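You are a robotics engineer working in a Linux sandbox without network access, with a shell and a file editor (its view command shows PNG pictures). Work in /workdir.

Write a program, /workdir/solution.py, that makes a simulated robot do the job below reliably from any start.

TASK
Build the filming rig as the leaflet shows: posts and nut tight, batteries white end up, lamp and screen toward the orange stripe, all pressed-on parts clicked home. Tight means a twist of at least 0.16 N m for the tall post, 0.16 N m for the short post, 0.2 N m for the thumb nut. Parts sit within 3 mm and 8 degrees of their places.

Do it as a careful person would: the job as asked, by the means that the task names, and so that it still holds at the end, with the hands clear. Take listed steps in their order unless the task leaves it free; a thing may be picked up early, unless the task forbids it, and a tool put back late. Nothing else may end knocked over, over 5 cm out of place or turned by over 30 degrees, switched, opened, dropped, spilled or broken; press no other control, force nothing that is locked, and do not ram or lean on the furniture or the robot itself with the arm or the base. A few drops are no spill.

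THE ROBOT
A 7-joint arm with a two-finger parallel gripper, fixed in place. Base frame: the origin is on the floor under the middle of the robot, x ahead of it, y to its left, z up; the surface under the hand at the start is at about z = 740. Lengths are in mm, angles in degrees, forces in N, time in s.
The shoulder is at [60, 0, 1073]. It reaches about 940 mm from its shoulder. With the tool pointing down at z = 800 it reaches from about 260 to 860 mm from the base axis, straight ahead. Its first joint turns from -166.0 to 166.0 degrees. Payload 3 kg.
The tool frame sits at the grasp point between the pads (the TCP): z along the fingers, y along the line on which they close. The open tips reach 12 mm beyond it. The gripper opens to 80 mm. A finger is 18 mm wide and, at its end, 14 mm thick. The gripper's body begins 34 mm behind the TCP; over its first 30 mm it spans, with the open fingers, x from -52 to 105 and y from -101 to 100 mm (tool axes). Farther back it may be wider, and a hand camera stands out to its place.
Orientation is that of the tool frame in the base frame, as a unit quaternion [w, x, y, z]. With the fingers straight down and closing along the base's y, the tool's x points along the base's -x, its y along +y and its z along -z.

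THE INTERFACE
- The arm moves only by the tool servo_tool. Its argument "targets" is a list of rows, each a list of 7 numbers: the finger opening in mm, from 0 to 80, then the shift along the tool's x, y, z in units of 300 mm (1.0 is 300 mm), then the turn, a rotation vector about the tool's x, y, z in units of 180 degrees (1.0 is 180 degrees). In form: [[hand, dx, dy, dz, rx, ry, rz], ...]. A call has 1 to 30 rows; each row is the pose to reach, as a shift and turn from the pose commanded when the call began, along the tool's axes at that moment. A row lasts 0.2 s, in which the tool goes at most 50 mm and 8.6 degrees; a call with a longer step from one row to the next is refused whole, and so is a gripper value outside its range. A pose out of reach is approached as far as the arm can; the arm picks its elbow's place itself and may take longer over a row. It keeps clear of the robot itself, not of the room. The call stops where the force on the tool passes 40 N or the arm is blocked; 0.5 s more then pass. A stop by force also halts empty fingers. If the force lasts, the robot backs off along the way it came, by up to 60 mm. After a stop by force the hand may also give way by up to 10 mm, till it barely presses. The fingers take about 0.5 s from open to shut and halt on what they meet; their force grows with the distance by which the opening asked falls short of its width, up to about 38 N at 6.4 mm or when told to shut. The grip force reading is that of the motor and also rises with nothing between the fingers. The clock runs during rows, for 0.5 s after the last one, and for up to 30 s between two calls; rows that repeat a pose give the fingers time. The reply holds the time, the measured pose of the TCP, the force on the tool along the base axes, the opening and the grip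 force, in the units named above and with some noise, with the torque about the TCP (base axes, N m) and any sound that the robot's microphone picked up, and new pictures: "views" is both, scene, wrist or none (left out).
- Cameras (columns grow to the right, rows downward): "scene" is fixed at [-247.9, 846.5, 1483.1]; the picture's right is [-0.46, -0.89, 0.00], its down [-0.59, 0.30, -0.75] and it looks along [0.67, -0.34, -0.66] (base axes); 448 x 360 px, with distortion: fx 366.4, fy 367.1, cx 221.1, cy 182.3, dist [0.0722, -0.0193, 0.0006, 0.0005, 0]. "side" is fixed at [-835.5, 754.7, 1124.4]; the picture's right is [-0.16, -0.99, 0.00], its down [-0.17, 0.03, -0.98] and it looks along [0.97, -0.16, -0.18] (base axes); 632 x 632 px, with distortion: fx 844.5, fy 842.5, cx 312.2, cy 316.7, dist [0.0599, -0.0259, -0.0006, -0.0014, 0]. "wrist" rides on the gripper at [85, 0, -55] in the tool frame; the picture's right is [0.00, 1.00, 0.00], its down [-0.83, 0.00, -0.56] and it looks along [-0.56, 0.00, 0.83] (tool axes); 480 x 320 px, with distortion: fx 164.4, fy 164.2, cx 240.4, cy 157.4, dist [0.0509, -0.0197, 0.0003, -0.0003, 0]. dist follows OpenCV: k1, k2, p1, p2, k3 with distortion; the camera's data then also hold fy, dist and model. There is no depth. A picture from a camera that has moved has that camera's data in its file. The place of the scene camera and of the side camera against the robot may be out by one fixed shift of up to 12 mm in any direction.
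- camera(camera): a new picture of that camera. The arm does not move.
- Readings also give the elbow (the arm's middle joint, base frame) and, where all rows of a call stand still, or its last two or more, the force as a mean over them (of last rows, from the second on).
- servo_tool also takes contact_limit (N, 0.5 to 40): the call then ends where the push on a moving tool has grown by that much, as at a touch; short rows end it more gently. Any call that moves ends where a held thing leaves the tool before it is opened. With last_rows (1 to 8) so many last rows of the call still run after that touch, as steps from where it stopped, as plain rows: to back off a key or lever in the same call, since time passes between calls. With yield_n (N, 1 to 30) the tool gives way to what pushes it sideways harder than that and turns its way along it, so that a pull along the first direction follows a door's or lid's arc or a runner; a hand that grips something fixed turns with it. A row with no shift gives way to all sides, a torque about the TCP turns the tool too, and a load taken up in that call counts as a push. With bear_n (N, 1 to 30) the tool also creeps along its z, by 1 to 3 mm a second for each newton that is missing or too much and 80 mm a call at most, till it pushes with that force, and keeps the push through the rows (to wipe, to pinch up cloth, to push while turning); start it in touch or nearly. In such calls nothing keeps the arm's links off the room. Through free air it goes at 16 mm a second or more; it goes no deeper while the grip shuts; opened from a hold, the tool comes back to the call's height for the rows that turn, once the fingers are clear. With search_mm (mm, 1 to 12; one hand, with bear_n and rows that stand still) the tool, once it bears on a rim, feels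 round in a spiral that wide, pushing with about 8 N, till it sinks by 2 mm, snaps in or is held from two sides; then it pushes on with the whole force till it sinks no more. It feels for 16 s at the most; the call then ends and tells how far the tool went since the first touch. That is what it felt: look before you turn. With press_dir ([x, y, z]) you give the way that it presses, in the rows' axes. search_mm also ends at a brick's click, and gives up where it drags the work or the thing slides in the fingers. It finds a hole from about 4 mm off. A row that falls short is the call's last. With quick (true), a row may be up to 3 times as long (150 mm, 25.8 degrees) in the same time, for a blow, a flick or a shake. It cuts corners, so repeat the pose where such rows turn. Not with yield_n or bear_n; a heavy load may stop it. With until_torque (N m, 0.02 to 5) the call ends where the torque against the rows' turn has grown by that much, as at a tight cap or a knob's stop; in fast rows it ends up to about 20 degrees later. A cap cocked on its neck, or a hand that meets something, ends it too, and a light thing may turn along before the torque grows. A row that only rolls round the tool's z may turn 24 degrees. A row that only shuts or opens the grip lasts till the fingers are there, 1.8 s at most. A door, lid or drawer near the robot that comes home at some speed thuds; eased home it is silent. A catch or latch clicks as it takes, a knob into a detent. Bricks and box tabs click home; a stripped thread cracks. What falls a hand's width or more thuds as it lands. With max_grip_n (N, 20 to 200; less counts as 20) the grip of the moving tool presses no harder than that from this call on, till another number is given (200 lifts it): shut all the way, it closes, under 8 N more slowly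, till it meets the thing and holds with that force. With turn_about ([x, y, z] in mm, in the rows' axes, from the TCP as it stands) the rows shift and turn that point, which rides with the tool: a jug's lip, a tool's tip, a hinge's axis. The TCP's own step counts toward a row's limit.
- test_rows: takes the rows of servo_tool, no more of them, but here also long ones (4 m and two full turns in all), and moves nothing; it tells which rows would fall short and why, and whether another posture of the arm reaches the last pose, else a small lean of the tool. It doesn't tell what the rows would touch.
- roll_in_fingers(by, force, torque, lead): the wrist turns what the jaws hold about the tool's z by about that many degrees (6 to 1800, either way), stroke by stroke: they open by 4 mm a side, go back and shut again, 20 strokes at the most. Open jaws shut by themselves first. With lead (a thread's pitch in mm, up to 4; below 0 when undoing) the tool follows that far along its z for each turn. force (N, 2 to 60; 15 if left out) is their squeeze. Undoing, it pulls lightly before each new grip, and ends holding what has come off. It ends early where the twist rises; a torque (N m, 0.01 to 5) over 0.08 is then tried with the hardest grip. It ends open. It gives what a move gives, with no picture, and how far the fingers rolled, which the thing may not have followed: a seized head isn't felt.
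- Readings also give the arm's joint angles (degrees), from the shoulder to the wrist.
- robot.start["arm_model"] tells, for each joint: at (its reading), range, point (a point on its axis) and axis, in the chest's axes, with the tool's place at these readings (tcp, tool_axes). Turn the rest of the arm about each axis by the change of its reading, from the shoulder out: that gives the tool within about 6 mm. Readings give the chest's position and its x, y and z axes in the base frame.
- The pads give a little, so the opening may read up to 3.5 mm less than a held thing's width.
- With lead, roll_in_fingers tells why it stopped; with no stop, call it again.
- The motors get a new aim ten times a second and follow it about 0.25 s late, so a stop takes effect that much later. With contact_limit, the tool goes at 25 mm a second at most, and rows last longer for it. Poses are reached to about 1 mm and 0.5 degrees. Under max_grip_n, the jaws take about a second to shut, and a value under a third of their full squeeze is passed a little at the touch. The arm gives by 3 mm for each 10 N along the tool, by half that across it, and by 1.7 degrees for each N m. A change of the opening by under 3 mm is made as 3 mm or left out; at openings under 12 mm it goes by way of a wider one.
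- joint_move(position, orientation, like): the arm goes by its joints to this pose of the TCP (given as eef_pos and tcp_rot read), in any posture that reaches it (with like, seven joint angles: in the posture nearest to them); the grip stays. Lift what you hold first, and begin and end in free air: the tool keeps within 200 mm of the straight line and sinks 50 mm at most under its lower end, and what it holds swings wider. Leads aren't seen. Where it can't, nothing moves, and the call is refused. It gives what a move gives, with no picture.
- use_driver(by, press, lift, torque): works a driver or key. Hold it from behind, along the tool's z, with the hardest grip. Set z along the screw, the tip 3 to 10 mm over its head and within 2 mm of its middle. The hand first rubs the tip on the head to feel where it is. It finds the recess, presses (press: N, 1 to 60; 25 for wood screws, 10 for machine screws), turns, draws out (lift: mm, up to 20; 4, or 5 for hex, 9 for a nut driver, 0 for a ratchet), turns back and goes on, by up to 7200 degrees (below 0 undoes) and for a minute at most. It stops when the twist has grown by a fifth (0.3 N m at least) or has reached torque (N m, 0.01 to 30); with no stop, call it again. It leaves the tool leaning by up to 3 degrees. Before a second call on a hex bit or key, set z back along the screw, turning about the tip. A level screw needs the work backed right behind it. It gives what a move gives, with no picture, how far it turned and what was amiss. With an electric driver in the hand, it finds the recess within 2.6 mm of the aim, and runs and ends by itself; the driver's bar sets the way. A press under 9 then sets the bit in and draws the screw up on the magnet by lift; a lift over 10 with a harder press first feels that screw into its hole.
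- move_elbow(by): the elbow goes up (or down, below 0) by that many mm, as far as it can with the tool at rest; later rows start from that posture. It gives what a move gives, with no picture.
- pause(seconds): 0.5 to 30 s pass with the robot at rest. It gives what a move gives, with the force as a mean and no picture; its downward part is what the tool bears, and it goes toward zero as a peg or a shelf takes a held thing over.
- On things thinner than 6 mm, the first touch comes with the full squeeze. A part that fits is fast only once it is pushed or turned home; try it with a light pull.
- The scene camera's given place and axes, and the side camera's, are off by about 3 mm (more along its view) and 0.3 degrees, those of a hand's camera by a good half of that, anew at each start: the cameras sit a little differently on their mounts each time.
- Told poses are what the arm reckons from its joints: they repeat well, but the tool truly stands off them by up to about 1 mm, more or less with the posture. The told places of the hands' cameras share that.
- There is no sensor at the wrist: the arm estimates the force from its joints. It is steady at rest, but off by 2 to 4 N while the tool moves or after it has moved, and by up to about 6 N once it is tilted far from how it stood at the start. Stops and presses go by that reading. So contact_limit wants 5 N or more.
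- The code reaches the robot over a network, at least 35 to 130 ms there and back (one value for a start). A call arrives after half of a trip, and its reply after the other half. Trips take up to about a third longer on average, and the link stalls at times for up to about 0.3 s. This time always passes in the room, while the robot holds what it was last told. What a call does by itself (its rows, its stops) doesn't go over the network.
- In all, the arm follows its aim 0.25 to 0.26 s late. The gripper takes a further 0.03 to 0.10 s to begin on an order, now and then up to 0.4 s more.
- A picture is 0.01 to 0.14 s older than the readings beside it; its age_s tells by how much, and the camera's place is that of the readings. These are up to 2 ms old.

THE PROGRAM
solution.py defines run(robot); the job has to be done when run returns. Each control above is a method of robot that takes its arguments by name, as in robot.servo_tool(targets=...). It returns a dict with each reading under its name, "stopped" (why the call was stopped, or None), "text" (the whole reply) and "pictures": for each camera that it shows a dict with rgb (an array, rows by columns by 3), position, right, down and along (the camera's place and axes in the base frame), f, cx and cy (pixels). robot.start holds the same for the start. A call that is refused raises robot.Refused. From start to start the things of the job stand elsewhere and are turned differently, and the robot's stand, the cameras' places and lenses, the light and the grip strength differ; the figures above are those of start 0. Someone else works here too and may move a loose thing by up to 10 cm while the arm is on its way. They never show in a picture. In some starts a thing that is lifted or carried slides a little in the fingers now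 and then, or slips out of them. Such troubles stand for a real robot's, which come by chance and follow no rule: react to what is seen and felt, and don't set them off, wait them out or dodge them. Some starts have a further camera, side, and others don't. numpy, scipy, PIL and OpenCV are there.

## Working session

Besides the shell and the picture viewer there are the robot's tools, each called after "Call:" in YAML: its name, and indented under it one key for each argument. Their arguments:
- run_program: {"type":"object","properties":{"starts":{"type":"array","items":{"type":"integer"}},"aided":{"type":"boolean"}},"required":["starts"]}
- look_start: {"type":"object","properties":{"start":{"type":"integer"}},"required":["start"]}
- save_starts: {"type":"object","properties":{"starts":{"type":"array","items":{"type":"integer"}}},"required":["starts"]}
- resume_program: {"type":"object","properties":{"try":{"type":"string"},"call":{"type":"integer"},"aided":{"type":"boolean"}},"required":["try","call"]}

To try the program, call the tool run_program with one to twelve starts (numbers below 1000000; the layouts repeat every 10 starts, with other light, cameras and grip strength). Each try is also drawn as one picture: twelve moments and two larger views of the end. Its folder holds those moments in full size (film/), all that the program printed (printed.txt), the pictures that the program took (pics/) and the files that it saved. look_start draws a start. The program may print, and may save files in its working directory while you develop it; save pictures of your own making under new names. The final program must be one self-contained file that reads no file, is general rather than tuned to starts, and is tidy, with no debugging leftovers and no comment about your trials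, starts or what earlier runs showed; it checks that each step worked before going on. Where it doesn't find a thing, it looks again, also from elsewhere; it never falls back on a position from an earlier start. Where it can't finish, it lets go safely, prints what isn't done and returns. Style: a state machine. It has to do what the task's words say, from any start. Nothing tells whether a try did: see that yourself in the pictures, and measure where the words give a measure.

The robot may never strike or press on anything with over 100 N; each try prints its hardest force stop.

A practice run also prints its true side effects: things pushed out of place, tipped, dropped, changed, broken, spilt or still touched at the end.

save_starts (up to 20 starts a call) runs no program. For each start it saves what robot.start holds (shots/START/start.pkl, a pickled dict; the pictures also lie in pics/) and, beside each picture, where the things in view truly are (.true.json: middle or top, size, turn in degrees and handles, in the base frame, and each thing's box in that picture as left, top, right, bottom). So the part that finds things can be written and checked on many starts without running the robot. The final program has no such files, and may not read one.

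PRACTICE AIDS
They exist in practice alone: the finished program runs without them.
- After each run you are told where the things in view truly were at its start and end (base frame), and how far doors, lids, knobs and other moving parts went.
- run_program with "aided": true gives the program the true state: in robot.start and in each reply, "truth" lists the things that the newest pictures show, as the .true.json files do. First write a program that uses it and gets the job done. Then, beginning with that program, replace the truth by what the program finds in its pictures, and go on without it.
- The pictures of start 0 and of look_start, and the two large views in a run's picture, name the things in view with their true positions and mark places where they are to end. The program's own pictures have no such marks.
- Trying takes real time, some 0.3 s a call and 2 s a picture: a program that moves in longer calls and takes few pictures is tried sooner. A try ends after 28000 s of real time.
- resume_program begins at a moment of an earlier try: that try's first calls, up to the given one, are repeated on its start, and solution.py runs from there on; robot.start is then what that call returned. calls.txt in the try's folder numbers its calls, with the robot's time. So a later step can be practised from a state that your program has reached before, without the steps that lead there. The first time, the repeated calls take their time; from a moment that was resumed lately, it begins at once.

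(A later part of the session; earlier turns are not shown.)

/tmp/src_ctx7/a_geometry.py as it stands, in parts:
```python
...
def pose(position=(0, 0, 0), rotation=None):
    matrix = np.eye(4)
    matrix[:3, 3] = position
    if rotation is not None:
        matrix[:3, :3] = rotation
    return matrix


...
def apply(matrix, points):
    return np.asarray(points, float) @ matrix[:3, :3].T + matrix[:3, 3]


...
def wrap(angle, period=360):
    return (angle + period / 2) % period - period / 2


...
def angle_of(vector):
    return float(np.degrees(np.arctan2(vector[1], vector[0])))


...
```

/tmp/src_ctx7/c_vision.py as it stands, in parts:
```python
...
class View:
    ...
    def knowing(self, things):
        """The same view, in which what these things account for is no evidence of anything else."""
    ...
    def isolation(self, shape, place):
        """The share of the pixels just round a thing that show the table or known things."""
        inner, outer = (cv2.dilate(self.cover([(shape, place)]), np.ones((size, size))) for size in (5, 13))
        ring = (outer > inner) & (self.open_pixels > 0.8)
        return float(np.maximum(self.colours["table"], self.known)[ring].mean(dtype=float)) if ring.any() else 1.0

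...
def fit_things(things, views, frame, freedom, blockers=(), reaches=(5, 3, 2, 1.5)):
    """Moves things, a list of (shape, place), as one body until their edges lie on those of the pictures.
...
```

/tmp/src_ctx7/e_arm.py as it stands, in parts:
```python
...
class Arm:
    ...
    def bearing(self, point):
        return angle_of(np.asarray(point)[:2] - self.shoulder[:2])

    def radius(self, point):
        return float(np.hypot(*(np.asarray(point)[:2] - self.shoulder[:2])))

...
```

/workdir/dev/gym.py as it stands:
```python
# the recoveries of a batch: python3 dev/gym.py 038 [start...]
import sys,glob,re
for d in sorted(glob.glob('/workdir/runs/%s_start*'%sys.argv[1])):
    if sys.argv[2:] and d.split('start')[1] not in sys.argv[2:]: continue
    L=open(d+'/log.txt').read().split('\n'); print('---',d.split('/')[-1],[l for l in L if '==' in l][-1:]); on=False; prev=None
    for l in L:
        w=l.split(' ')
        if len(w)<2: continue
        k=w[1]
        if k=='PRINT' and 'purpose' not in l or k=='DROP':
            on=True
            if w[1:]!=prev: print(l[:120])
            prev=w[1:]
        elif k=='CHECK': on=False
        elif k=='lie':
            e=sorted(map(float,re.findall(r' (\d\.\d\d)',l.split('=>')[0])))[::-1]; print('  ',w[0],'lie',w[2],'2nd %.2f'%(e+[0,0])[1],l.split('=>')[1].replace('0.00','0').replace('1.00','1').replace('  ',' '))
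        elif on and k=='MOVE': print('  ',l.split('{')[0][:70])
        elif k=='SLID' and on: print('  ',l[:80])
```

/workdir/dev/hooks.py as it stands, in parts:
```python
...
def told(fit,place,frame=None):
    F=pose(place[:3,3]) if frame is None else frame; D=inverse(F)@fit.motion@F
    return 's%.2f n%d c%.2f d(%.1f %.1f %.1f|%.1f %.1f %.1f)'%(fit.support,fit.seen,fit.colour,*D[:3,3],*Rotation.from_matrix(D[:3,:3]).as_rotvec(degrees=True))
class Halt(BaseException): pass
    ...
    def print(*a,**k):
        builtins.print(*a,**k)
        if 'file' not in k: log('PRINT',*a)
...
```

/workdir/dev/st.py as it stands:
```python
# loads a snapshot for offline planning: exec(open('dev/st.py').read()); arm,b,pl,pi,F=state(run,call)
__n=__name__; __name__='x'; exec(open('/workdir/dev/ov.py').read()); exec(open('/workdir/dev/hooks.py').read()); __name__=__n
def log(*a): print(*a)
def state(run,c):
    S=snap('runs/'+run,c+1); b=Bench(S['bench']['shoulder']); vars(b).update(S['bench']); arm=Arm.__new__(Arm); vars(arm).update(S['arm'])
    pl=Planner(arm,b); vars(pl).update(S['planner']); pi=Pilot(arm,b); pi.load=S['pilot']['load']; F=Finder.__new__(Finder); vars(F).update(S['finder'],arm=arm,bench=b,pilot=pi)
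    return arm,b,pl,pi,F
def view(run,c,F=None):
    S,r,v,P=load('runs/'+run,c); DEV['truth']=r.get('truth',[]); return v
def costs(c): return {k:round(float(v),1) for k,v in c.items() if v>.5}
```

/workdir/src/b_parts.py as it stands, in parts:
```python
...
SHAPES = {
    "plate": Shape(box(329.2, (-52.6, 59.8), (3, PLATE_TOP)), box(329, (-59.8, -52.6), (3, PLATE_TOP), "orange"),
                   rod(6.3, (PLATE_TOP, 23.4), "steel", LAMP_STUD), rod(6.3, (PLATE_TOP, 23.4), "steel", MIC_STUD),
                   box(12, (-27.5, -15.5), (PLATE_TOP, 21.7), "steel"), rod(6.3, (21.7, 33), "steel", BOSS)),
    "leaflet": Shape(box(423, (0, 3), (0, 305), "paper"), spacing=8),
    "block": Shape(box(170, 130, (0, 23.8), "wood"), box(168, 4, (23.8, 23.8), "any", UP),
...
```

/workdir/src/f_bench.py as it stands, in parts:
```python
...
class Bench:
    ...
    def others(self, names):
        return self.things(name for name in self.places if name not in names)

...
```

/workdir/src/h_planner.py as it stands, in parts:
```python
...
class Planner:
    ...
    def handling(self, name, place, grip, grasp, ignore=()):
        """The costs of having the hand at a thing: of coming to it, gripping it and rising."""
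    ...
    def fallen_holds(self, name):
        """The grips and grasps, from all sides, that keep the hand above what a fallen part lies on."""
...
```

View /workdir/pics/a.png

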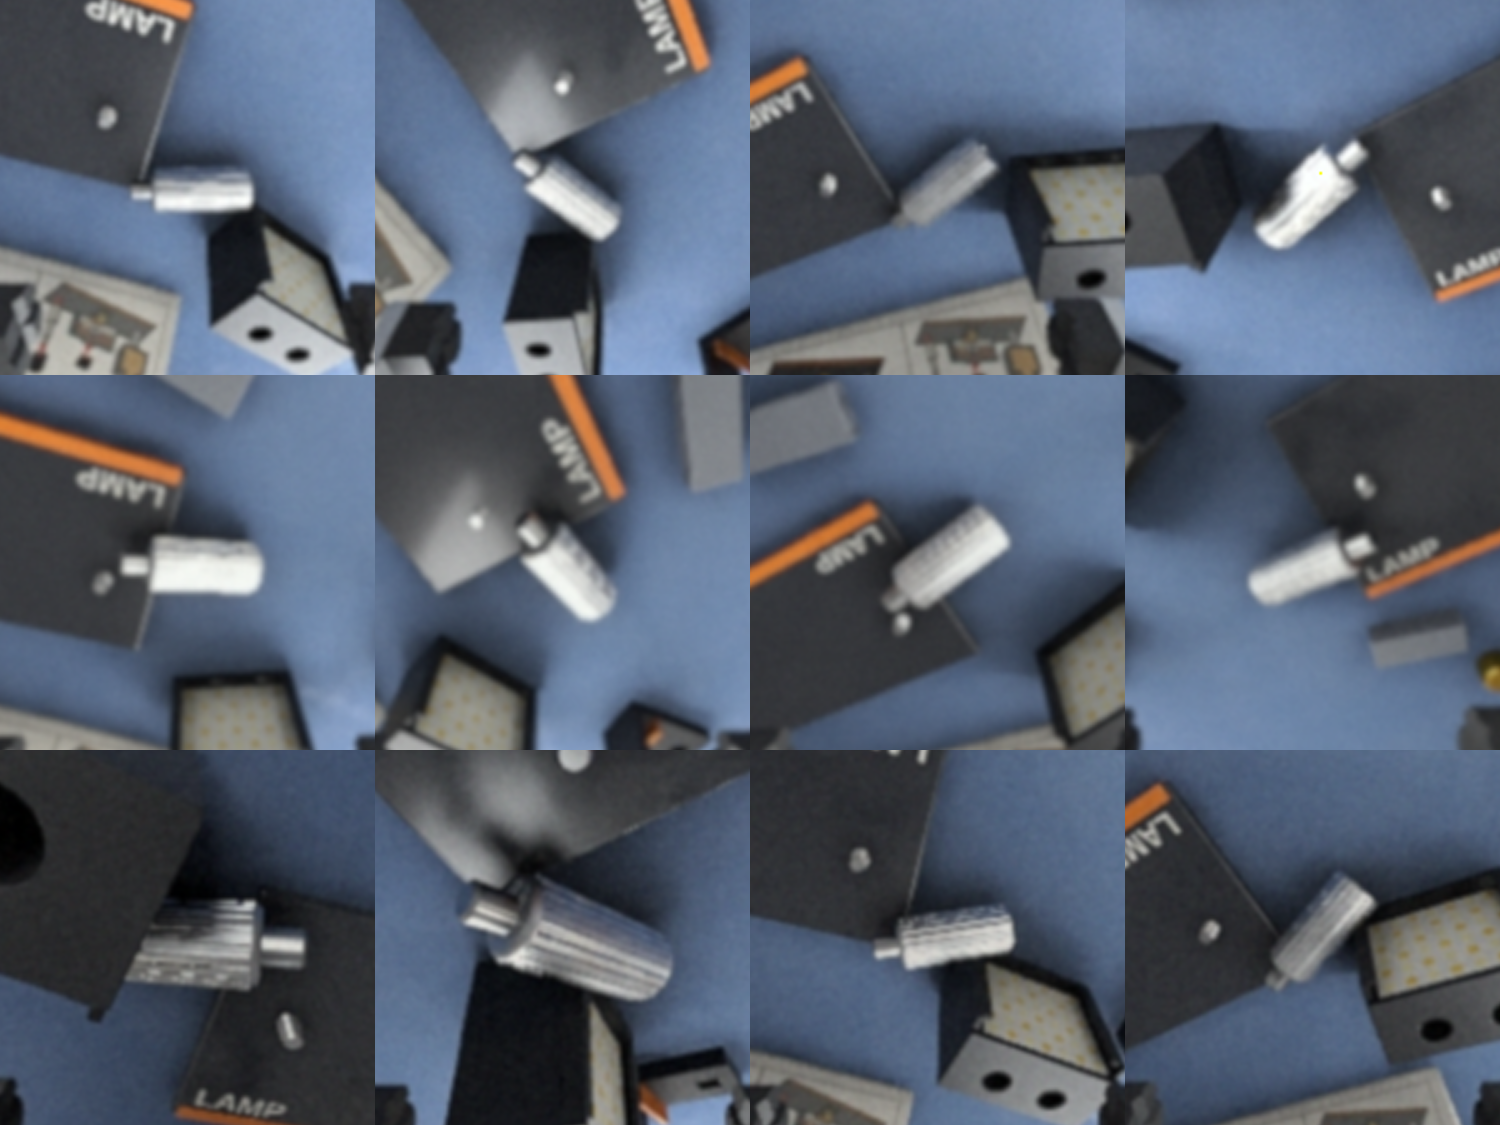

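```bash
cd /workdir; export OMP_NUM_THREADS=1 OPENBLAS_NUM_THREADS=1; cat dev/lies.py; cat > /tmp/t.py <<'E'
exec(open('/workdir/dev/st.py').read())
def log(*a): pass
n='tall post'
for run,c in (('043_start90',111),('043_start90',477),('043_start93',248),('043_start98',78)):
    arm,b,pl,pi,F=state(run,c); P=b.places[n]; m=apply(P,SHAPES[n].middle)
    H=[(g,gr,pl.handling(n,P,g,gr)) for g,gr,_ in pl.fallen_holds(n)]
    print(run,'r%.0f'%arm.radius(m),'axis %.0f'%wrap(angle_of(P[:3,2])-arm.bearing(m)),len(H),Counter(tuple(sorted(k for k,v in h.items() if v>=25)) for _,_,h in H).most_common(9))
    V=[view(run,k).knowing(b.others([n])) for k in [k for k in (int(f[-8:-4]) for f in sorted(glob.glob('runs/'+run+'/v*.pkl'))) if k<=c][-4:]]
    f=fit_things([(SHAPES[n],P)],V,pose(m),(1,)*6,b.others([n]),(2,1.5)); print('   ',told(f,P),[round(v.isolation(SHAPES[n],P),2) for v in V])
E
python3 /tmp/t.py
```

```text
# re-runs every recorded best_lie offline: python3 dev/lies.py [-v] run-prefixes... [name=part] ; prints evidence, right/wrong
__name__0=__name__; __name__='x'; exec(open('/workdir/dev/ov.py').read()); exec(open('/workdir/dev/hooks.py').read())
__name__=__name__0; import re,multiprocessing as mp
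OUT=[]
def log(*a): OUT.append(' '.join(map(str,a)))
def cases(d):
    L=open(d+'/log.txt').read().split('\n'); vs=sorted(int(f[-8:-4]) for f in glob.glob(d+'/v*.pkl')); prev=0; seen=set()
    for l in L:
        m=re.match(r'#(\d+) (\w+) ?(.*)',l)
        if not m: continue
        c=int(m[1])
        if m[2]=='lie' and c not in seen:
            seen.add(c); n=re.match(r'([a-z ]+?) \d',m[3])[1]; cs=[v for v in vs if prev<v<=c][-4:]
            if len(cs)>1: yield d,n,cs
        if m[2] in('lie','MOVE','held','refit','PRINT','DROP'): prev=c
def work(case):
    d,n,cs=case; S=snap(d,cs[0]); b=Bench(S['bench']['shoulder']); vars(b).update(S['bench'])
    arm=Arm.__new__(Arm); arm.shoulder=b.shoulder; F=Finder.__new__(Finder); vars(F).update(S['finder'],arm=arm,bench=b,pilot=None); F.refuted=[]
    rs=[pickle.load(open('%s/v%04d.pkl'%(d,c),'rb')) for c in cs]; V=[View(r,F.mount,cast_of(d),TINT) for r in rs]; DEV['truth']=[t for r in rs for t in r['truth']]
    A=0; y=0
    for v in V: e=apply(v.tool,CAMERA); u=v.tool[:3,:3]@SIGHT; M=np.eye(3)-np.outer(u,u); A=A+M; y=y+M@e
    mid=np.linalg.solve(A,y); far=min(np.linalg.norm(mid-v.camera[:3,3]) for v in V)>max(215,1.25*(SHAPES[n].radius+70)+10); radius=135 if far else 25+SHAPES[n].radius/2
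    b.mislay(n,mid); OUT.clear(); t=time.time(); e,P,base=F.best_lie(n,V,mid,radius); t=time.time()-t
    key='battery' if 'battery' in n else n; T=[x for x in DEV['truth'] if NAMES.get(x['name'],x['name'])==key]
    T=[x for x in T if key!='battery' or all(np.linalg.norm(apply(p,BATTERY.middle)-x['centre'])>5 for k,p in b.places.items() if 'battery' in k)]
    m=apply(P,SHAPES[n].middle); T=min(T,key=lambda x:np.linalg.norm(m-x['centre']),default=None)
    there=T is not None and np.hypot(*(mid-T['centre'])[:2])<radius+5
    err=np.linalg.norm(m-T['centre']) if T else 999; good=err<7 and abs(tilt_of(P)-T['tilt'])<15
    return d[5:].replace('start',''),cs[-1],n,far,there,good,err,e,t,'%d/%.0f'%(T['tilt'] if T else -1,tilt_of(P)),list(OUT)
if __name__0=='__main__':
    a=sys.argv[1:]; names=[x[5:] for x in a if x.startswith('name=')]; calls=[int(x[2:]) for x in a if x.startswith('c=')]
    C=[c for p in a if p[0]=='0' for d in sorted(glob.glob('runs/'+p+'*')) if os.path.exists(d+'/log.txt') for c in cases(d) if (not names or c[1] in names) and (not calls or c[2][-1] in calls)]
    R=mp.get_context('fork').Pool(2).map(work,C,1)
    for far in (True,False):
        G=[r for r in R if r[3]==far]; print('SEEK' if far else 'EXAMINE','time %.1f'%np.mean([r[8] for r in G] or [0]))
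        print(' true :',' '.join('%s%02d'%(r[2][:3],100*r[7]) for r in sorted(G,key=lambda r:r[7]) if r[5]))
        print(' false:',' '.join('%s%02d%s'%(r[2][:3],100*r[7],'(%s#%d)'%r[:2]*bool(r[7]>.2)) for r in sorted(G,key=lambda r:-r[7]) if not r[4] and not r[5] and r[7]>.1))
        print(' wrong:',' '.join('%s%02d(%s#%d e%.0f t%s)'%(r[2][:3],100*r[7],r[0],r[1],r[6],r[9]) for r in G if r[4] and not r[5]))
    if '-v' in a:
        for r in R: print(r[0],r[1],*r[10])
043_start90 r816 axis 92 102 [(('reach',), 102)]
    s0.42 n456 c0.88 d(-0.1 -0.2 -0.2|0.3 0.7 -0.2) [0.72, 0.65, 0.7, 0.74]
043_start90 r783 axis -90 102 [(('lamp',), 53), (('reach',), 28), ((), 20), (('lamp', 'plate'), 1)]
    s0.56 n602 c0.61 d(0.2 -0.1 0.6|0.0 0.1 -0.0) [0.86, 0.75, 0.85, 0.96]
043_start93 r770 axis 93 131 [(('lamp', 'plate'), 70), (('lamp',), 34), (('reach',), 20), (('itself', 'lamp', 'plate'), 3), (('plate',), 2), (('cradle', 'lamp'), 2)]
    s0.31 n511 c1.00 d(0.0 -0.2 0.2|0.0 0.0 -0.1) [0.8, 0.72, 0.81, 0.84]
043_start98 r801 axis 97 102 [(('reach',), 102)]
    s0.35 n381 c0.93 d(0.0 0.2 -0.5|0.1 0.5 0.3) [0.77, 0.69, 0.71, 0.81]
```

```bash
cd /workdir; export OMP_NUM_THREADS=1 OPENBLAS_NUM_THREADS=1; python3 dev/gym.py 043 97 | cut -c1-150 | head -40; ls runs | cut -c1-3 | uniq -c | tr '\n' ' '; time python3 dev/lies.py 043_start9[12457] 043_start98 > /tmp/lies0.txt; cut -c1-1500 /tmp/lies0.txt
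```

```text
--- 043_start97 ['#1107 == FINISH nut real 1597s sim 3060']
#56 DROP tall post row 2 foot 91 w 0.0
   #68 lie tall 2nd 0.19  0.19 up(-0 0.99 -0.11) at(636 288 754) ERR(70.0 -157.2 0.7 t90/97)
   #76 lie tall 2nd 0.13  0.14 up(0 -0 -1) at(618 297 788) ERR(51.8 -148.1 35.1 t90/180)
   #84 lie tall 2nd 0.11  0.13 up(0 -0 -1) at(620 281 788) ERR(53.8 -164.4 35.1 t90/180)
   #92 lie tall 2nd 0.04  0.04 up(0 -0 1) at(519 399 777) ERR(-47.3 -45.8 23.9 t90/0)
   #100 lie tall 2nd 0.14  0.14 up(-0.12 -0.04 -0.99) at(622 137 787) ERR(55.7 -307.9 34.3 t90/173)
   #108 lie tall 2nd 0.13  0.14 up(-0.03 0.02 -1) at(623 133 779) ERR(57.1 -312.3 25.7 t90/178)
   #116 lie tall 2nd 0.30  0.49 up(-0 1 -0) at(566 446 754) ERR(-0.3 0.9 0.5 t90/90)
   #124 lie tall 2nd 0.29  0.46 up(-0 1 -0) at(566 446 754) ERR(-0.4 0.8 0.5 t90/90)
   #124 MOVE TURN tall post (0, 0, 15) lean 90 
   #152 lie tall 2nd 0.28  0.42 up(-0 1 -0) at(366 493 754) ERR(-0.2 0.2 0.5 t90/90)
   #152 MOVE TURN tall post (0, 0, 45) lean 75 
   #174 lie tall 2nd 0.02  0.40 up(-0 -0 1) at(284 446 777) ERR(-1.1 0.0 0.9)
   #174 MOVE MOUNT tall post (0, 0, 47) lean 0 
#228 DROP short post row 1 foot 37 w 0.0
   #239 lie short 2nd 0.14  0.43 up(0 -0 1) at(428 20 764) ERR(-0.2 0.1 0.4)
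   #247 lie short 2nd 0.11  0.38 up(0 -0 1) at(428 20 764) ERR(-0.4 0.3 0.4)
   #247 MOVE MOUNT short post (0, 0, 23) lean 8 
#315 DROP cradle row 2 foot 105 w 0.0
   #326 lie cradle 2nd 0.20  0.62 up(0 0 1) at(601 527 788) ERR(-0.7 0.1 0.1 y-0.1)
   #334 lie cradle 2nd 0.24  0.61 up(0 0 1) at(601 527 788) ERR(-1.0 0.2 0.1 y-0.0)
   #334 MOVE MOUNT cradle (0, 32.3, 72) lean 0 
#369 DROP nut row 6 foot 61 w 0.0
   #381 lie nut 2nd 0.63  0.69 up(0 1 -0) at(460 269 753) ERR(-1.0 0.7 0.8 t88/90)
   #389 lie nut 2nd 0.48  0.52 up(0 1 -0) at(460 268 753) ERR(-1.3 0.4 0.8 t88/90)
   #389 MOVE TURN nut (0, 0, 13) lean 60 
   #417 lie nut 2nd 0.31  0.37 up(-0 0 1) at(289 418 750) ERR(-0.5 0.6 0.6 t180/0)
   #417 MOVE MOUNT nut (0, 0, 17.5) lean 0 
#774 PRINT nut, screw: the nut does not get tight
   #789 lie nut 2nd 0.54  0.55 up(-0 1 0) at(676 202 764) ERR(0.5 0.4 1.0 t88/90)
   #797 lie nut 2nd 0.55  0.57 up(-0 1 0) at(677 203 764) ERR(0.6 0.9 1.0 t88/90)
   #797 MOVE NUDGE nut (0, 0, 0) lean 90 
   #816 lie nut 2nd 0.28  0.29 up(0 -0 -1) at(620 205 761) ERR(-0.2 1.1 0.8 t180/180)
   #824 lie nut 2nd 0.39  0.40 up(0 -0 -1) at(619 205 761) ERR(-0.7 1.2 0.8 t180/180)
   #824 MOVE TURN nut (0, 0, 5) lean 0 
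   #853 lie nut 2nd 0.42  0.49 up(0.01 0.02 1) at(333 395 751) ERR(-0.6 0.8 2.0 t180/1)
   #853 MOVE TURN nut (0, 0, 13) lean 0 
   #877 lie nut 2nd 0.33  0.40 up(0 0 1) at(317 452 750) ERR(0.1 1.0 0.6 t180/0)
   #877 MOVE MOUNT nut (0, 0, 15.5) lean 0 
      1 002       1 003       1 004       1 005       1 006       1 007       1 008       1 009       1 010       1 011       1 012       1 013       1 014       1 015       1 016       1 017       1 018       1 019       1 020       1 021       1 022      10 023       1 024       1 025       1 026       2 027       1 028       1 029       2 030       1 031       1 032       4 033       8 034       1 035       1 036       1 037       8 038       9 039       9 040       9 042       8 043 SEEK time 4.2
 true : lef32 lef33 tal35 lef35 tal37 nut41 sho42 sho43 sho43 nut45 nut45 lam46 nut46 tal49 sho50 sho51 tal52 nut54 tal56 tal56 cra56 cra58 lam58 cra61 lam62 cra62 cra62 tal64 lam65 lef68 nut68 lef68 hol71 hol71 hol72 hol73 lef75
 false: tal19 tal17 tal15 tal15 tal13 tal13 tal13 lef12 tal11
 wrong: tal29(043_98#97 e8 t78/90) tal29(043_98#124 e8 t78/90)
EXAMINE time 2.5
 true : tal23 tal24 tal26 tal26 nut28 lef31 sho31 tal32 sho33 sho34 lef34 sho35 lef35 sho35 sho37 nut37 tal38 sho38 nut39 sho39 tal40 lef40 tal41 nut41 nut41 tal41 tal42 tal44 lam45 tal45 nut46 lam46 tal47 lam47 tal48 lam49 cra50 lam51 nut52 lam54 lef54 cra54 tal54 cra57 hol57 nut57 cra57 hol58 lef60 cra61 tal62 hol64 tal64 hol67 tal68 lef71
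 false: tal20(043_98#287) tal19 tal18 tal18 tal17 tal16 tal16 tal15 tal15 tal15 tal14 tal14 tal13 tal13 tal13 tal13 tal12 tal11
 wrong: nut37(043_97#417 e1 t180/0) nut48(043_97#853 e2 t180/1) nut39(043_97#877 e1 t180/0) nut49(043_97#930 e2 t180/1) nut38(043_97#958 e1 t180/0) nut47(043_97#1011 e2 t180/1) nut47(043_97#1039 e2 t180/1) nut49(043_97#1067 e2 t180/1) nut49(043_97#1107 e2 t180/1) tal20(043_98#91 e9 t78/90) tal19(043_98#105 e12 t78/90) tal22(043_98#118 e8 t78/90)
real	4m3.663s
user	8m0.586s
sys	0m1.604s
```

```bash
cd /workdir; ls; wc -l src/*.py; ls dev; ls tries 2>/dev/null | tail -20
```

```text
dev
pics
runs
shots
solution.py
src
start0
   250 src/a_geometry.py
   146 src/b_parts.py
   346 src/c_vision.py
    78 src/d_search.py
   174 src/e_arm.py
   214 src/f_bench.py
   270 src/g_finder.py
   336 src/h_planner.py
   404 src/i_builder.py
  2218 total
__pycache__
cal.pkl
cal.py
cast.py
cast2.py
col.py
col2.py
cov.py
crop.py
data.py
det.py
det2.py
det3.py
ed.py
exp.py
f1.py
f1g.py
f2.py
fit0.py
fitg.py
geo.py
gym.py
hand.py
held.py
hooks.py
hv.py
lay.py
leaf.py
lib.py
lib2.py
lies.py
mc.py
mk.py
mo.py
mont.py
near.py
ov.py
plan.py
rect.py
refit.py
seek.py
st.py
sum.py
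top.py
turn.py
```

```bash
cd /workdir; cat src/a_geometry.py src/b_parts.py
```

```text
"""Builds the filming rig with a 7-joint arm and its hand camera.

Lengths are in mm, angles in degrees. A pose is a 4 x 4 matrix in the robot's base frame.
"""
import contextlib
import copy
import itertools
from collections import Counter
from dataclasses import dataclass, replace
from enum import Enum, auto
from functools import cached_property, lru_cache

import cv2
import numpy as np
from scipy.spatial import ConvexHull
from scipy.spatial.transform import Rotation

# ---------------------------------------------------------------- geometry

X, Y, Z = np.eye(3)
DOWN = np.diag([-1.0, 1.0, -1.0])


def pose(position=(0, 0, 0), rotation=None):
    matrix = np.eye(4)
    matrix[:3, 3] = position
    if rotation is not None:
        matrix[:3, :3] = rotation
    return matrix


def turn(axis, degrees):
    return cv2.Rodrigues(np.radians(np.asarray(axis, float) * degrees))[0]


def upright(x=0, y=0, z=0, yaw=0):
    return pose((x, y, z), turn(Z, yaw))


def tool_at(position, heading, lean=0.0):
    """The hand points down with its camera behind it, seen along heading, and leans its fingers ahead."""
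    return pose(position, turn(Z, heading) @ turn(Y, -lean) @ DOWN)


def twist(vector):
    """The pose of a small shift and turn, given as six numbers."""
    return pose(vector[:3], turn(vector[3:], 1))


def inverse(matrix):
    return cv2.invert(matrix)[1]


def apply(matrix, points):
    return np.asarray(points, float) @ matrix[:3, :3].T + matrix[:3, 3]


def shifted(matrix, shift):
    return pose(shift) @ matrix


def unit(vectors):
    return vectors / np.maximum(np.linalg.norm(vectors, axis=-1, keepdims=True), 1e-9)


def wrap(angle, period=360):
    return (angle + period / 2) % period - period / 2


def direction(degrees):
    return np.array([np.cos(np.radians(degrees)), np.sin(np.radians(degrees)), 0.0])


def angle_of(vector):
    return float(np.degrees(np.arctan2(vector[1], vector[0])))


def yaw_of(matrix):
    return angle_of((matrix[0, 0] + matrix[1, 1], matrix[1, 0] - matrix[0, 1]))


def tilt_of(matrix):
    return float(np.degrees(np.arccos(np.clip(matrix[2, 2], -1, 1))))


def distance(a, b):
    return float(np.linalg.norm(a[:3, 3] - b[:3, 3]))


@dataclass(frozen=True)
class Solid:
    """A box, or a cylinder along z, with its colour. A flat one is a mark on a face."""
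    low: tuple
    high: tuple
    round: bool = False
    colour: str = "dark"
    facing: tuple = None


def box(x, y, z, colour="dark", facing=None):
    """x, y and z are ranges; a single number is a width about zero."""
    spans = [(-s / 2, s / 2) if np.isscalar(s) else s for s in (x, y, z)]
    return Solid(*zip(*spans), False, colour, facing)


def rod(diameter, z, colour="dark", at=(0, 0), facing=None):
    r = diameter / 2
    return Solid((at[0] - r, at[1] - r, z[0]), (at[0] + r, at[1] + r, z[1]), True, colour, facing)


class Shape:
    """A rigid thing made of solids, with sample points along its edges and on its faces."""

    def __init__(self, *solids, spacing=2.5):
        self.solids = solids
        self.spacing = spacing
        bodies = [s for s in solids if s.facing is None]
        low, high = np.array([s.low for s in bodies], float), np.array([s.high for s in bodies], float)
        self.middles, self.halves = (low + high) / 2, (high - low) / 2
        self.round = np.array([s.round for s in bodies])
        self.low, self.high = low.min(0), high.max(0)
        self.middle = (self.low + self.high) / 2
        self.radius = np.linalg.norm(self.high - self.low) / 2

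    @cached_property
    def edges(self):
        """Rows of point, tangent and the normals of the two faces that meet there; and each row's colour."""
        return self._by_colour(self._edges_of)

    @cached_property
    def faces(self):
        """Points on the faces, and their colours."""
        return self._by_colour(self._faces_of)

    @cached_property
    def cloud(self):
        return np.concatenate([self.edges[0][::2, 0], self.faces[0]])

    @cached_property
    def corners(self):
        return np.concatenate([self.middles + self.halves * signs for signs in itertools.product((1, -1), repeat=3)])

    @cached_property
    def tips(self):
        """The corners of the boxes, and points on the rims of the cylinders."""
        scale = np.where(self.round[:, None], (0.707, 0.707, 1), 1)
        return np.concatenate([self.middles + self.halves * scale * signs for signs in itertools.product((1, -1), repeat=3)])

    def laid(self, rotation):
        """The pose, with this rotation, in which the shape's lowest point is at height 0."""
        return pose(-Z * (self.edges[0][:, 0] @ rotation[2]).min(), rotation)

    def travel(self, start, goal):
        """The longest way that any corner goes between two places."""
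        return np.linalg.norm(apply(goal - start, self.corners), axis=1).max()

    def gap(self, points):
        """The signed distance of each point from the shape."""
        offsets = np.asarray(points, float).T[:, None] - self.middles.T[..., None]
        x, y, z = np.abs(offsets) - self.halves.T[..., None]
        x[self.round], y[self.round] = np.hypot(*offsets[:2, self.round]) - self.halves[self.round, :1], -1e3
        outside = np.sqrt(np.maximum(x, 0) ** 2 + np.maximum(y, 0) ** 2 + np.maximum(z, 0) ** 2)
        return (outside + np.minimum(np.maximum(np.maximum(x, y), z), 0)).min(0)

    def hits(self, origin, rays, shrink=0.0):
        """For each ray and solid, the multiple of the ray at which it enters; inf if it misses."""
        start, halves = origin - self.middles, self.halves - shrink
        rays = np.where(np.abs(rays) < 1e-9, 1e-9, rays)[:, None]
        first, second = (-halves - start) / rays, (halves - start) / rays
        enter, leave = np.minimum(first, second).max(2), np.maximum(first, second).min(2)
        if self.round.any():
            a = (rays[..., :2] ** 2).sum(2)
            b = (rays[..., :2] * start[:, :2]).sum(2)
            square = b * b - a * ((start[:, :2] ** 2).sum(1) - halves[:, 0] ** 2)
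            root = np.sqrt(np.maximum(square, 0))
            enter = np.where(self.round, np.maximum(enter, (-b - root) / a), enter)
            leave = np.where(self.round, np.minimum(leave, (-b + root) / a), leave)
        return np.where((enter < leave) & (enter > 0), enter, np.inf)

    def hides(self, origin, points, shrink=0.25):
        return self.hits(origin, points - origin, shrink).min(1) < 1

    def _fractions(self, length):
        count = int(np.clip(length / self.spacing + 0.37, 1, 40))
        return (np.arange(count) + 0.5) / count

    def _by_colour(self, sample):
        samples = [sample(solid) for solid in self.solids]
        return np.concatenate(samples), np.repeat([s.colour for s in self.solids], [len(s) for s in samples])

    def _edges_of(self, solid):
        middle, half = np.add(solid.low, solid.high) / 2, np.subtract(solid.high, solid.low) / 2
        found = []
        if solid.round:
            for share in self._fractions(2.5 * np.pi * half[0]):
                out = direction(360 * share)
                found += [(middle + out * half[0] + Z * half[2] * side, np.cross(Z, out), out, Z * side)
                          for side in ((1, -1) if solid.facing is None else (1,))]
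        else:
            for along, (a, b) in zip(range(3), ((1, 2), (2, 0), (0, 1))):
                sides = [(1,) if half[k] == 0 else (1, -1) for k in (a, b)]
                for sa, sb in itertools.product(*sides) if half[along] else ():
                    axis, na, nb = np.eye(3)[along], np.eye(3)[a] * sa, np.eye(3)[b] * sb
                    found += [(middle + (na + nb + axis * (2 * share - 1)) * half, axis, na, nb)
                              for share in self._fractions(2 * half[along])]
        found = np.array(found)
        if solid.facing is not None:
            found[:, 2] = found[:, 3] = solid.facing
        elif not any(s.colour != solid.colour for s in self.solids if s.facing is None and self._touch(s, solid)):
            point, _, na, nb = found.transpose(1, 0, 2)
            covered = [self.gap(point + 0.3 * (na * i + nb * j)) < 0 for i, j in ((1, -1), (-1, 1), (1, 1))]
            found = found[np.sum(covered, axis=0) % 2 == 0]
        return found

    def _faces_of(self, solid):
        middle, half = np.add(solid.low, solid.high) / 2, np.subtract(solid.high, solid.low) / 2
        areas = 4 * np.roll(half, 1) * np.roll(half, 2)
        random = np.random.default_rng(0)
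        count = int(4 * np.sqrt(areas.sum()))
        spots = random.uniform(-0.8, 0.8, (count, 3))
        sides = random.choice(3, count, p=areas / areas.sum())
        spots[np.arange(count), sides] = random.choice((-1, 1), count)
        if solid.round:
            spots[:, :2] = unit(spots[:, :2]) * np.abs(spots[:, :2]).max(1, keepdims=True)
        points = middle + spots * half
        for other in self.solids:
            if other is not solid and solid.facing is None:
                points = points[Shape(Solid(other.low, other.high, other.round)).gap(points) > 0.1]
        return points

    @staticmethod
    def _touch(a, b):
        return np.all(np.minimum(a.high, b.high) >= np.maximum(a.low, b.low))

    def outline(self, eye):
        """Points and tangents of the edges that can be seen from eye."""
        point, tangent, na, nb = self.edges[0].transpose(1, 0, 2)
        sight = unit(eye - point)
        faces = np.maximum((na * sight).sum(1), (nb * sight).sum(1)) > 0.03
        points, tangents = [point[faces]], [tangent[faces]]
        for middle, half in zip(self.middles[self.round], self.halves[self.round]):
            toward = eye[:2] - middle[:2]
            if np.hypot(*toward) > half[0] * 1.05:
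                spread = np.degrees(np.arccos(half[0] / np.hypot(*toward)))
                heights = np.outer(2 * self._fractions(2 * half[2]) - 1, Z * half[2])
                for side in (spread, -spread):
                    points.append(middle + direction(angle_of(toward) + side) * half[0] + heights)
                    tangents.append(np.tile(Z, (len(heights), 1)))
        points, tangents = np.concatenate(points), np.concatenate(tangents)
        return points, tangents, ~self.hides(eye, points)


# ---------------------------------------------------------------- the parts
# A part's frame lies at the middle of its foot; its front (stripe, screen, lip) faces -y.

UP, FRONT = (0, 0, 1), (0, -1, 0)
PLATE_TOP = 11.2
BOSS, LAMP_STUD, MIC_STUD = (0, -21.5), (-135, 10.5), (135, 10.5)

SCREEN = ((139, (3, 67.5)), ((50.3, 69.5), (3, 67.5)), ((-20.3, 11.7), (22, 52)), ((22, 36.7), (19, 46)))  # its panels
BATTERY = Shape(rod(14, (0, 36), "green"), rod(14, (36, 49), "white"), spacing=2)
SHAPES = {
    "plate": Shape(box(329.2, (-52.6, 59.8), (3, PLATE_TOP)), box(329, (-59.8, -52.6), (3, PLATE_TOP), "orange"),
                   rod(6.3, (PLATE_TOP, 23.4), "steel", LAMP_STUD), rod(6.3, (PLATE_TOP, 23.4), "steel", MIC_STUD),
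                   box(12, (-27.5, -15.5), (PLATE_TOP, 21.7), "steel"), rod(6.3, (21.7, 33), "steel", BOSS)),
    "leaflet": Shape(box(423, (0, 3), (0, 305), "paper"), spacing=8),
    "block": Shape(box(170, 130, (0, 23.8), "wood"), box(168, 4, (23.8, 23.8), "any", UP),
                   box(168, (43.3, 52.7), (23.8, 23.8), "any", UP), rod(15.2, (23.8, 23.8), "any", (-60, -45), UP),
                   rod(15.2, (23.8, 23.8), "any", (-10, -45), UP)),
    "lamp": Shape(box(83.7, (-15.9, 24), (0, 75.2)), box(69.6, (-23.6, -15.9), (0, 8.5)),
                  box((34.8, 41.85), (-23.6, -15.9), (0, 75)), box((-41.85, -34.8), (-23.6, -15.9), (0, 75)),
                  box(69.4, (-15.9, -15.9), (8.8, 71), "white", FRONT),
                  rod(15.2, (75.2, 75.2), at=(16, 8), facing=UP), rod(15.2, (75.2, 75.2), at=(-16, 8), facing=UP)),
    "cradle": Shape(box(44, (-35.4, 36), (0, 12.2)), box(44, (28.7, 36), (12.2, 83.8)),
                    box(43.6, (15, 19), (12.2, 23.2), "orange"), rod(5.8, (83.8, 95.3), "steel", (0, 32.3)),
                    box(13.4, (-25.7, -12.3), (12.2, 12.2), facing=UP)),
    "nut": Shape(rod(24.7, (0, 18.2), "gold"), spacing=2),
    "short post": Shape(rod(26.2, (0, 31.5), "red"), rod(24.4, (31.5, 34.8), "red"), rod(11.8, (34.8, 47.8), "any"),
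                        spacing=2),
    "holder": Shape(rod(31.8, (0, 45.1), "white"), rod(23.3, (45.1, 45.1), "any", facing=UP), spacing=2),
    "cover": Shape(box(59.5, 23.4, (0, 18.4), "any"), box(59.5, 23.4, (18.4, 19), "grey"), spacing=2),
    "windscreen": Shape(rod(38, (0, 38.5)), rod(27, (38.5, 43.5)), spacing=2),
    "clamp": Shape(box(35.7, 27.8, (8.3, 22.2)), box(35.6, (-13.8, -9.3), (0, 8.3), "orange"),
                   box(35.7, (9.8, 13.9), (0, 8.3)), rod(7.4, (22.2, 22.2), at=(0, 5.1), facing=UP), spacing=2),
    "tall post": Shape(rod(26.2, (0, 56.5), "any"), rod(24.4, (56.5, 59.8), "steel"), rod(11.8, (59.8, 72.8), "steel"),
                       spacing=2),
    "left battery": BATTERY,
    "right battery": BATTERY,
    "filter": Shape(box(76, 3.2, (0, 68), "amber"), box(25.5, 3.2, (68, 73.4), "amber"),
                    box(25.5, 12, (73.4, 88), "amber")),
    "phone": Shape(box(146, 8.2, (0, 70.5), "teal"), *(box(x, (-4.1, -4.1), z, "any", FRONT) for x, z in SCREEN)),
    "microphone": Shape(rod(19.8, (0, 72), "any"), rod(16, (72, 94)), rod(10, (94, 98.2)), spacing=2),
}
ROUND = {name for name, shape in SHAPES.items() if shape.round.all()}
LEANING = pose((0, 0, 4), turn(X, -30))  # how the leaflet stands
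IN_BLOCK = {"left battery": upright(-60, -45, 6), "right battery": upright(-10, -45, 6),
            "microphone": upright(50, -45, 6), "filter": upright(0, 0, 6), "phone": upright(0, 48, 6)}
IN_SLOTS = ("filter", "phone")  # these can slide along their slots in the block
REVERSIBLE = ("filter", "cover")  # these fit either way round
LOOSE = [name for name in SHAPES if name not in IN_BLOCK]  # what stands on the table at first


def rests(name):
    """The poses in which a part can lie on a table at height 0, upright first."""
    tumbles = {"cradle": (128.5, 270), "filter": (86.5, 273.5), "phone": (90, 270)}.get(name, (90, 180, 270))
    rotations = [turn(X, angle) for angle in (0, *tumbles)] + [turn(Y, 90), turn(Y, 270)]
    return [SHAPES[name].laid(rotation) for rotation in rotations[:3 if name in (*ROUND, *IN_SLOTS) else None]]


@dataclass(frozen=True)
class Grip:
    """Where the pads go, the width between them, and the axis along which they close (None: any level one)."""
    point: tuple
    width: float
    across: str = None
    force: float = 200
    squash: float = 3.5
    clearance: float = 13

    @property
    def opening(self):
        return min(self.width + self.clearance, 80)

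    def fits(self, width):
        return self.width - self.squash < width < self.width + 2.5

    def grasps(self, leans):
        """Poses of the tool in the part's frame."""
        headings = {None: range(0, 360, 15), "x": (90, 270), "y": (0, 180), "z": (0, 180)}[self.across]
        frame = pose(self.point, turn(X, 90 * (self.across == "z")))
        return [frame @ tool_at((0, 0, 0), heading, lean) for heading in headings for lean in leans]


def grips_at(width, across=None, x=(0,), y=(0,), z=(0,), **softness):
    return [Grip(point, width, across, **softness) for point in itertools.product(x, y, z)]


@dataclass(frozen=True)
class Step:
    """How a part joins its base. Heights count from its seat: it meets the base at entry and sinks freely to rest."""
    base: str
    seat: tuple
    joint: str
    entry: float
    rest: float
    grips: tuple
    shy: float = 0  # keeps the part this far in front of its base on the way down to the entry
    pecks: tuple = ()  # where to try a part that would jam if it were rubbed round to find its way in


BATTERY_GRIPS = (Grip((0, 0, 49), 14),)
STEPS = {  # in the leaflet's order
    "tall post": Step("plate", (*LAMP_STUD, PLATE_TOP), "screw", 12.2, 4, (Grip((0, 0, 47), 25.6),)),
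    "short post": Step("plate", (*MIC_STUD, PLATE_TOP), "screw", 12.2, 4, (Grip((0, 0, 23), 25.6),)),
    "cradle": Step("plate", (0, -2.5, PLATE_TOP), "slot", 22, 0,
                   (Grip((0, 32.3, 72), 44, "x"), Grip((0, 32.3, 73), 7.3, "y"))),
    "nut": Step("plate", (*BOSS, 23.3), "screw", 9.8, 6, (Grip((0, 0, 15.5), 24.7), Grip((0, 0, 17.5), 24.7))),
    "lamp": Step("tall post", (0, -4.3, 59.5), "snap", 13.5, 3, (Grip((0, 4.3, 56), 39.9, "y"),)),
    "holder": Step("short post", (0, 0, 34.5), "snap", 13, 6, (Grip((0, 0, 32), 31.8),)),
    "left battery": Step("lamp", (-16, 8, 37), "slot", 38, 3.5, BATTERY_GRIPS),
    "right battery": Step("lamp", (16, 8, 37), "slot", 38, 3.5, BATTERY_GRIPS),
    "filter": Step("lamp", (0, -17.6, 6), "slot", 63, 0, (Grip((0, 0, 84), 25.5, "x"), Grip((0, 0, 84), 12, "y")),
                   shy=2.5, pecks=((0, 1), (1, 0.6), (-1, 0.6), (2, 0.6), (-2, 0.6), (0, 2))),
    "cover": Step("lamp", (0, 8, 75.3), "snap", 11, 2, (Grip((0, 0, 15), 59.5, "x"), Grip((0, 0, 17.5), 59.5, "x"),
                                                        Grip((0, 0, 17.5), 23.4, "y"))),
    "phone": Step("cradle", (0, 24, 12), "slot", 11.5, 0, (Grip((-37, 0, 59), 8.2, "y"), Grip((37, 0, 59), 8.2, "y")),
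                  shy=4, pecks=((0, 1), (0, 2), (0, -1))),
    "microphone": Step("holder", (0, 0, 19), "slot", 26, 0, (Grip((0, 0, 86), 16),)),
    "windscreen": Step("microphone", (0, 0, 72), "snap", 26, 2, (Grip((0, 0, 29), 38, force=20, squash=18),)),
    "clamp": Step("cradle", (0, 27.1, 76.3), "snap", 11, 3, (Grip((0, 0, 17), 27.8, "y"), Grip((0, 3.5, 21), 35.7, "x"))),
}
STUD_GRIPS = {"tall post": Grip((*LAMP_STUD, 28), 6.3), "short post": Grip((*MIC_STUD, 28), 6.3)}
NEAR_GRIPS = {"lamp": [Grip((x, -32.5, z), 7, "x") for x in (-38.3, 38.3) for z in (40, 55)],
              "cradle": [Grip((0, y, 18), 44, "x") for y in (0, -22)]}  # to draw a part by that is too far to lift
PUSH_GRIPS = [Grip((x, -82, 19), width, "x") for x, width in ((0, 67), (20, 50), (-20, 50))]
FINGERTIPS = Grip((0, 0, 0), 0, clearance=0)
TURNING_GRIPS = {  # to take a fallen part by, from any side
    "tall post": grips_at(25.6, z=(15, 30, 45)),
    "short post": grips_at(25.6, z=(8, 16, 24)) + grips_at(47.8, "z", z=(23.9,)),
    "cradle": (grips_at(44, "x", y=(32.3,), z=(10, 45, 72)) + grips_at(44, "x", y=(-25, 0), z=(6,))
               + grips_at(7.3, "y", x=(-12, 12), y=(32.3,), z=(55, 72))
               + grips_at(12.2, "z", x=(-14, 14), y=(-26,), z=(6.1,))),
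    "nut": grips_at(24.7, z=(5, 9, 13)) + grips_at(18.2, "z", z=(9.1,)),
    "lamp": (grips_at(47.6, "y", x=(-38, 38), y=(0.2,), z=(14, 38, 61))
             + grips_at(75.2, "z", x=(-30, 0, 30), y=(-6, 4, 14), z=(37.6,))),
    "holder": grips_at(31.8, z=(10, 22, 35)) + grips_at(45.1, "z", z=(22.5,)),
    "left battery": grips_at(14, z=(5, 15, 25, 35, 44)) + grips_at(49, "z", z=(24.5,)),
    "right battery": grips_at(14, z=(5, 15, 25, 35, 44)) + grips_at(49, "z", z=(24.5,)),
    "filter": grips_at(25.5, "x", z=(81,)),
    "cover": (grips_at(59.5, "x", y=(-6, 0, 6), z=(5, 13)) + grips_at(23.4, "y", x=(-20, 0, 20), z=(5, 13))
              + grips_at(19, "z", x=(-22, 22), z=(9.5,))),
    "phone": grips_at(8.2, "y", x=(-58, -37, 37, 58), z=(59,)),
    "microphone": grips_at(19.8, z=(15, 45, 62)) + grips_at(16, z=(85,)),
    "windscreen": grips_at(38, z=(10, 20, 30), force=20, squash=18),
    "clamp": grips_at(35.7, "x", y=(-8, 0, 8), z=(12, 18)) + grips_at(27.8, "y", x=(-11, 0, 11), z=(6, 16)),
}
```

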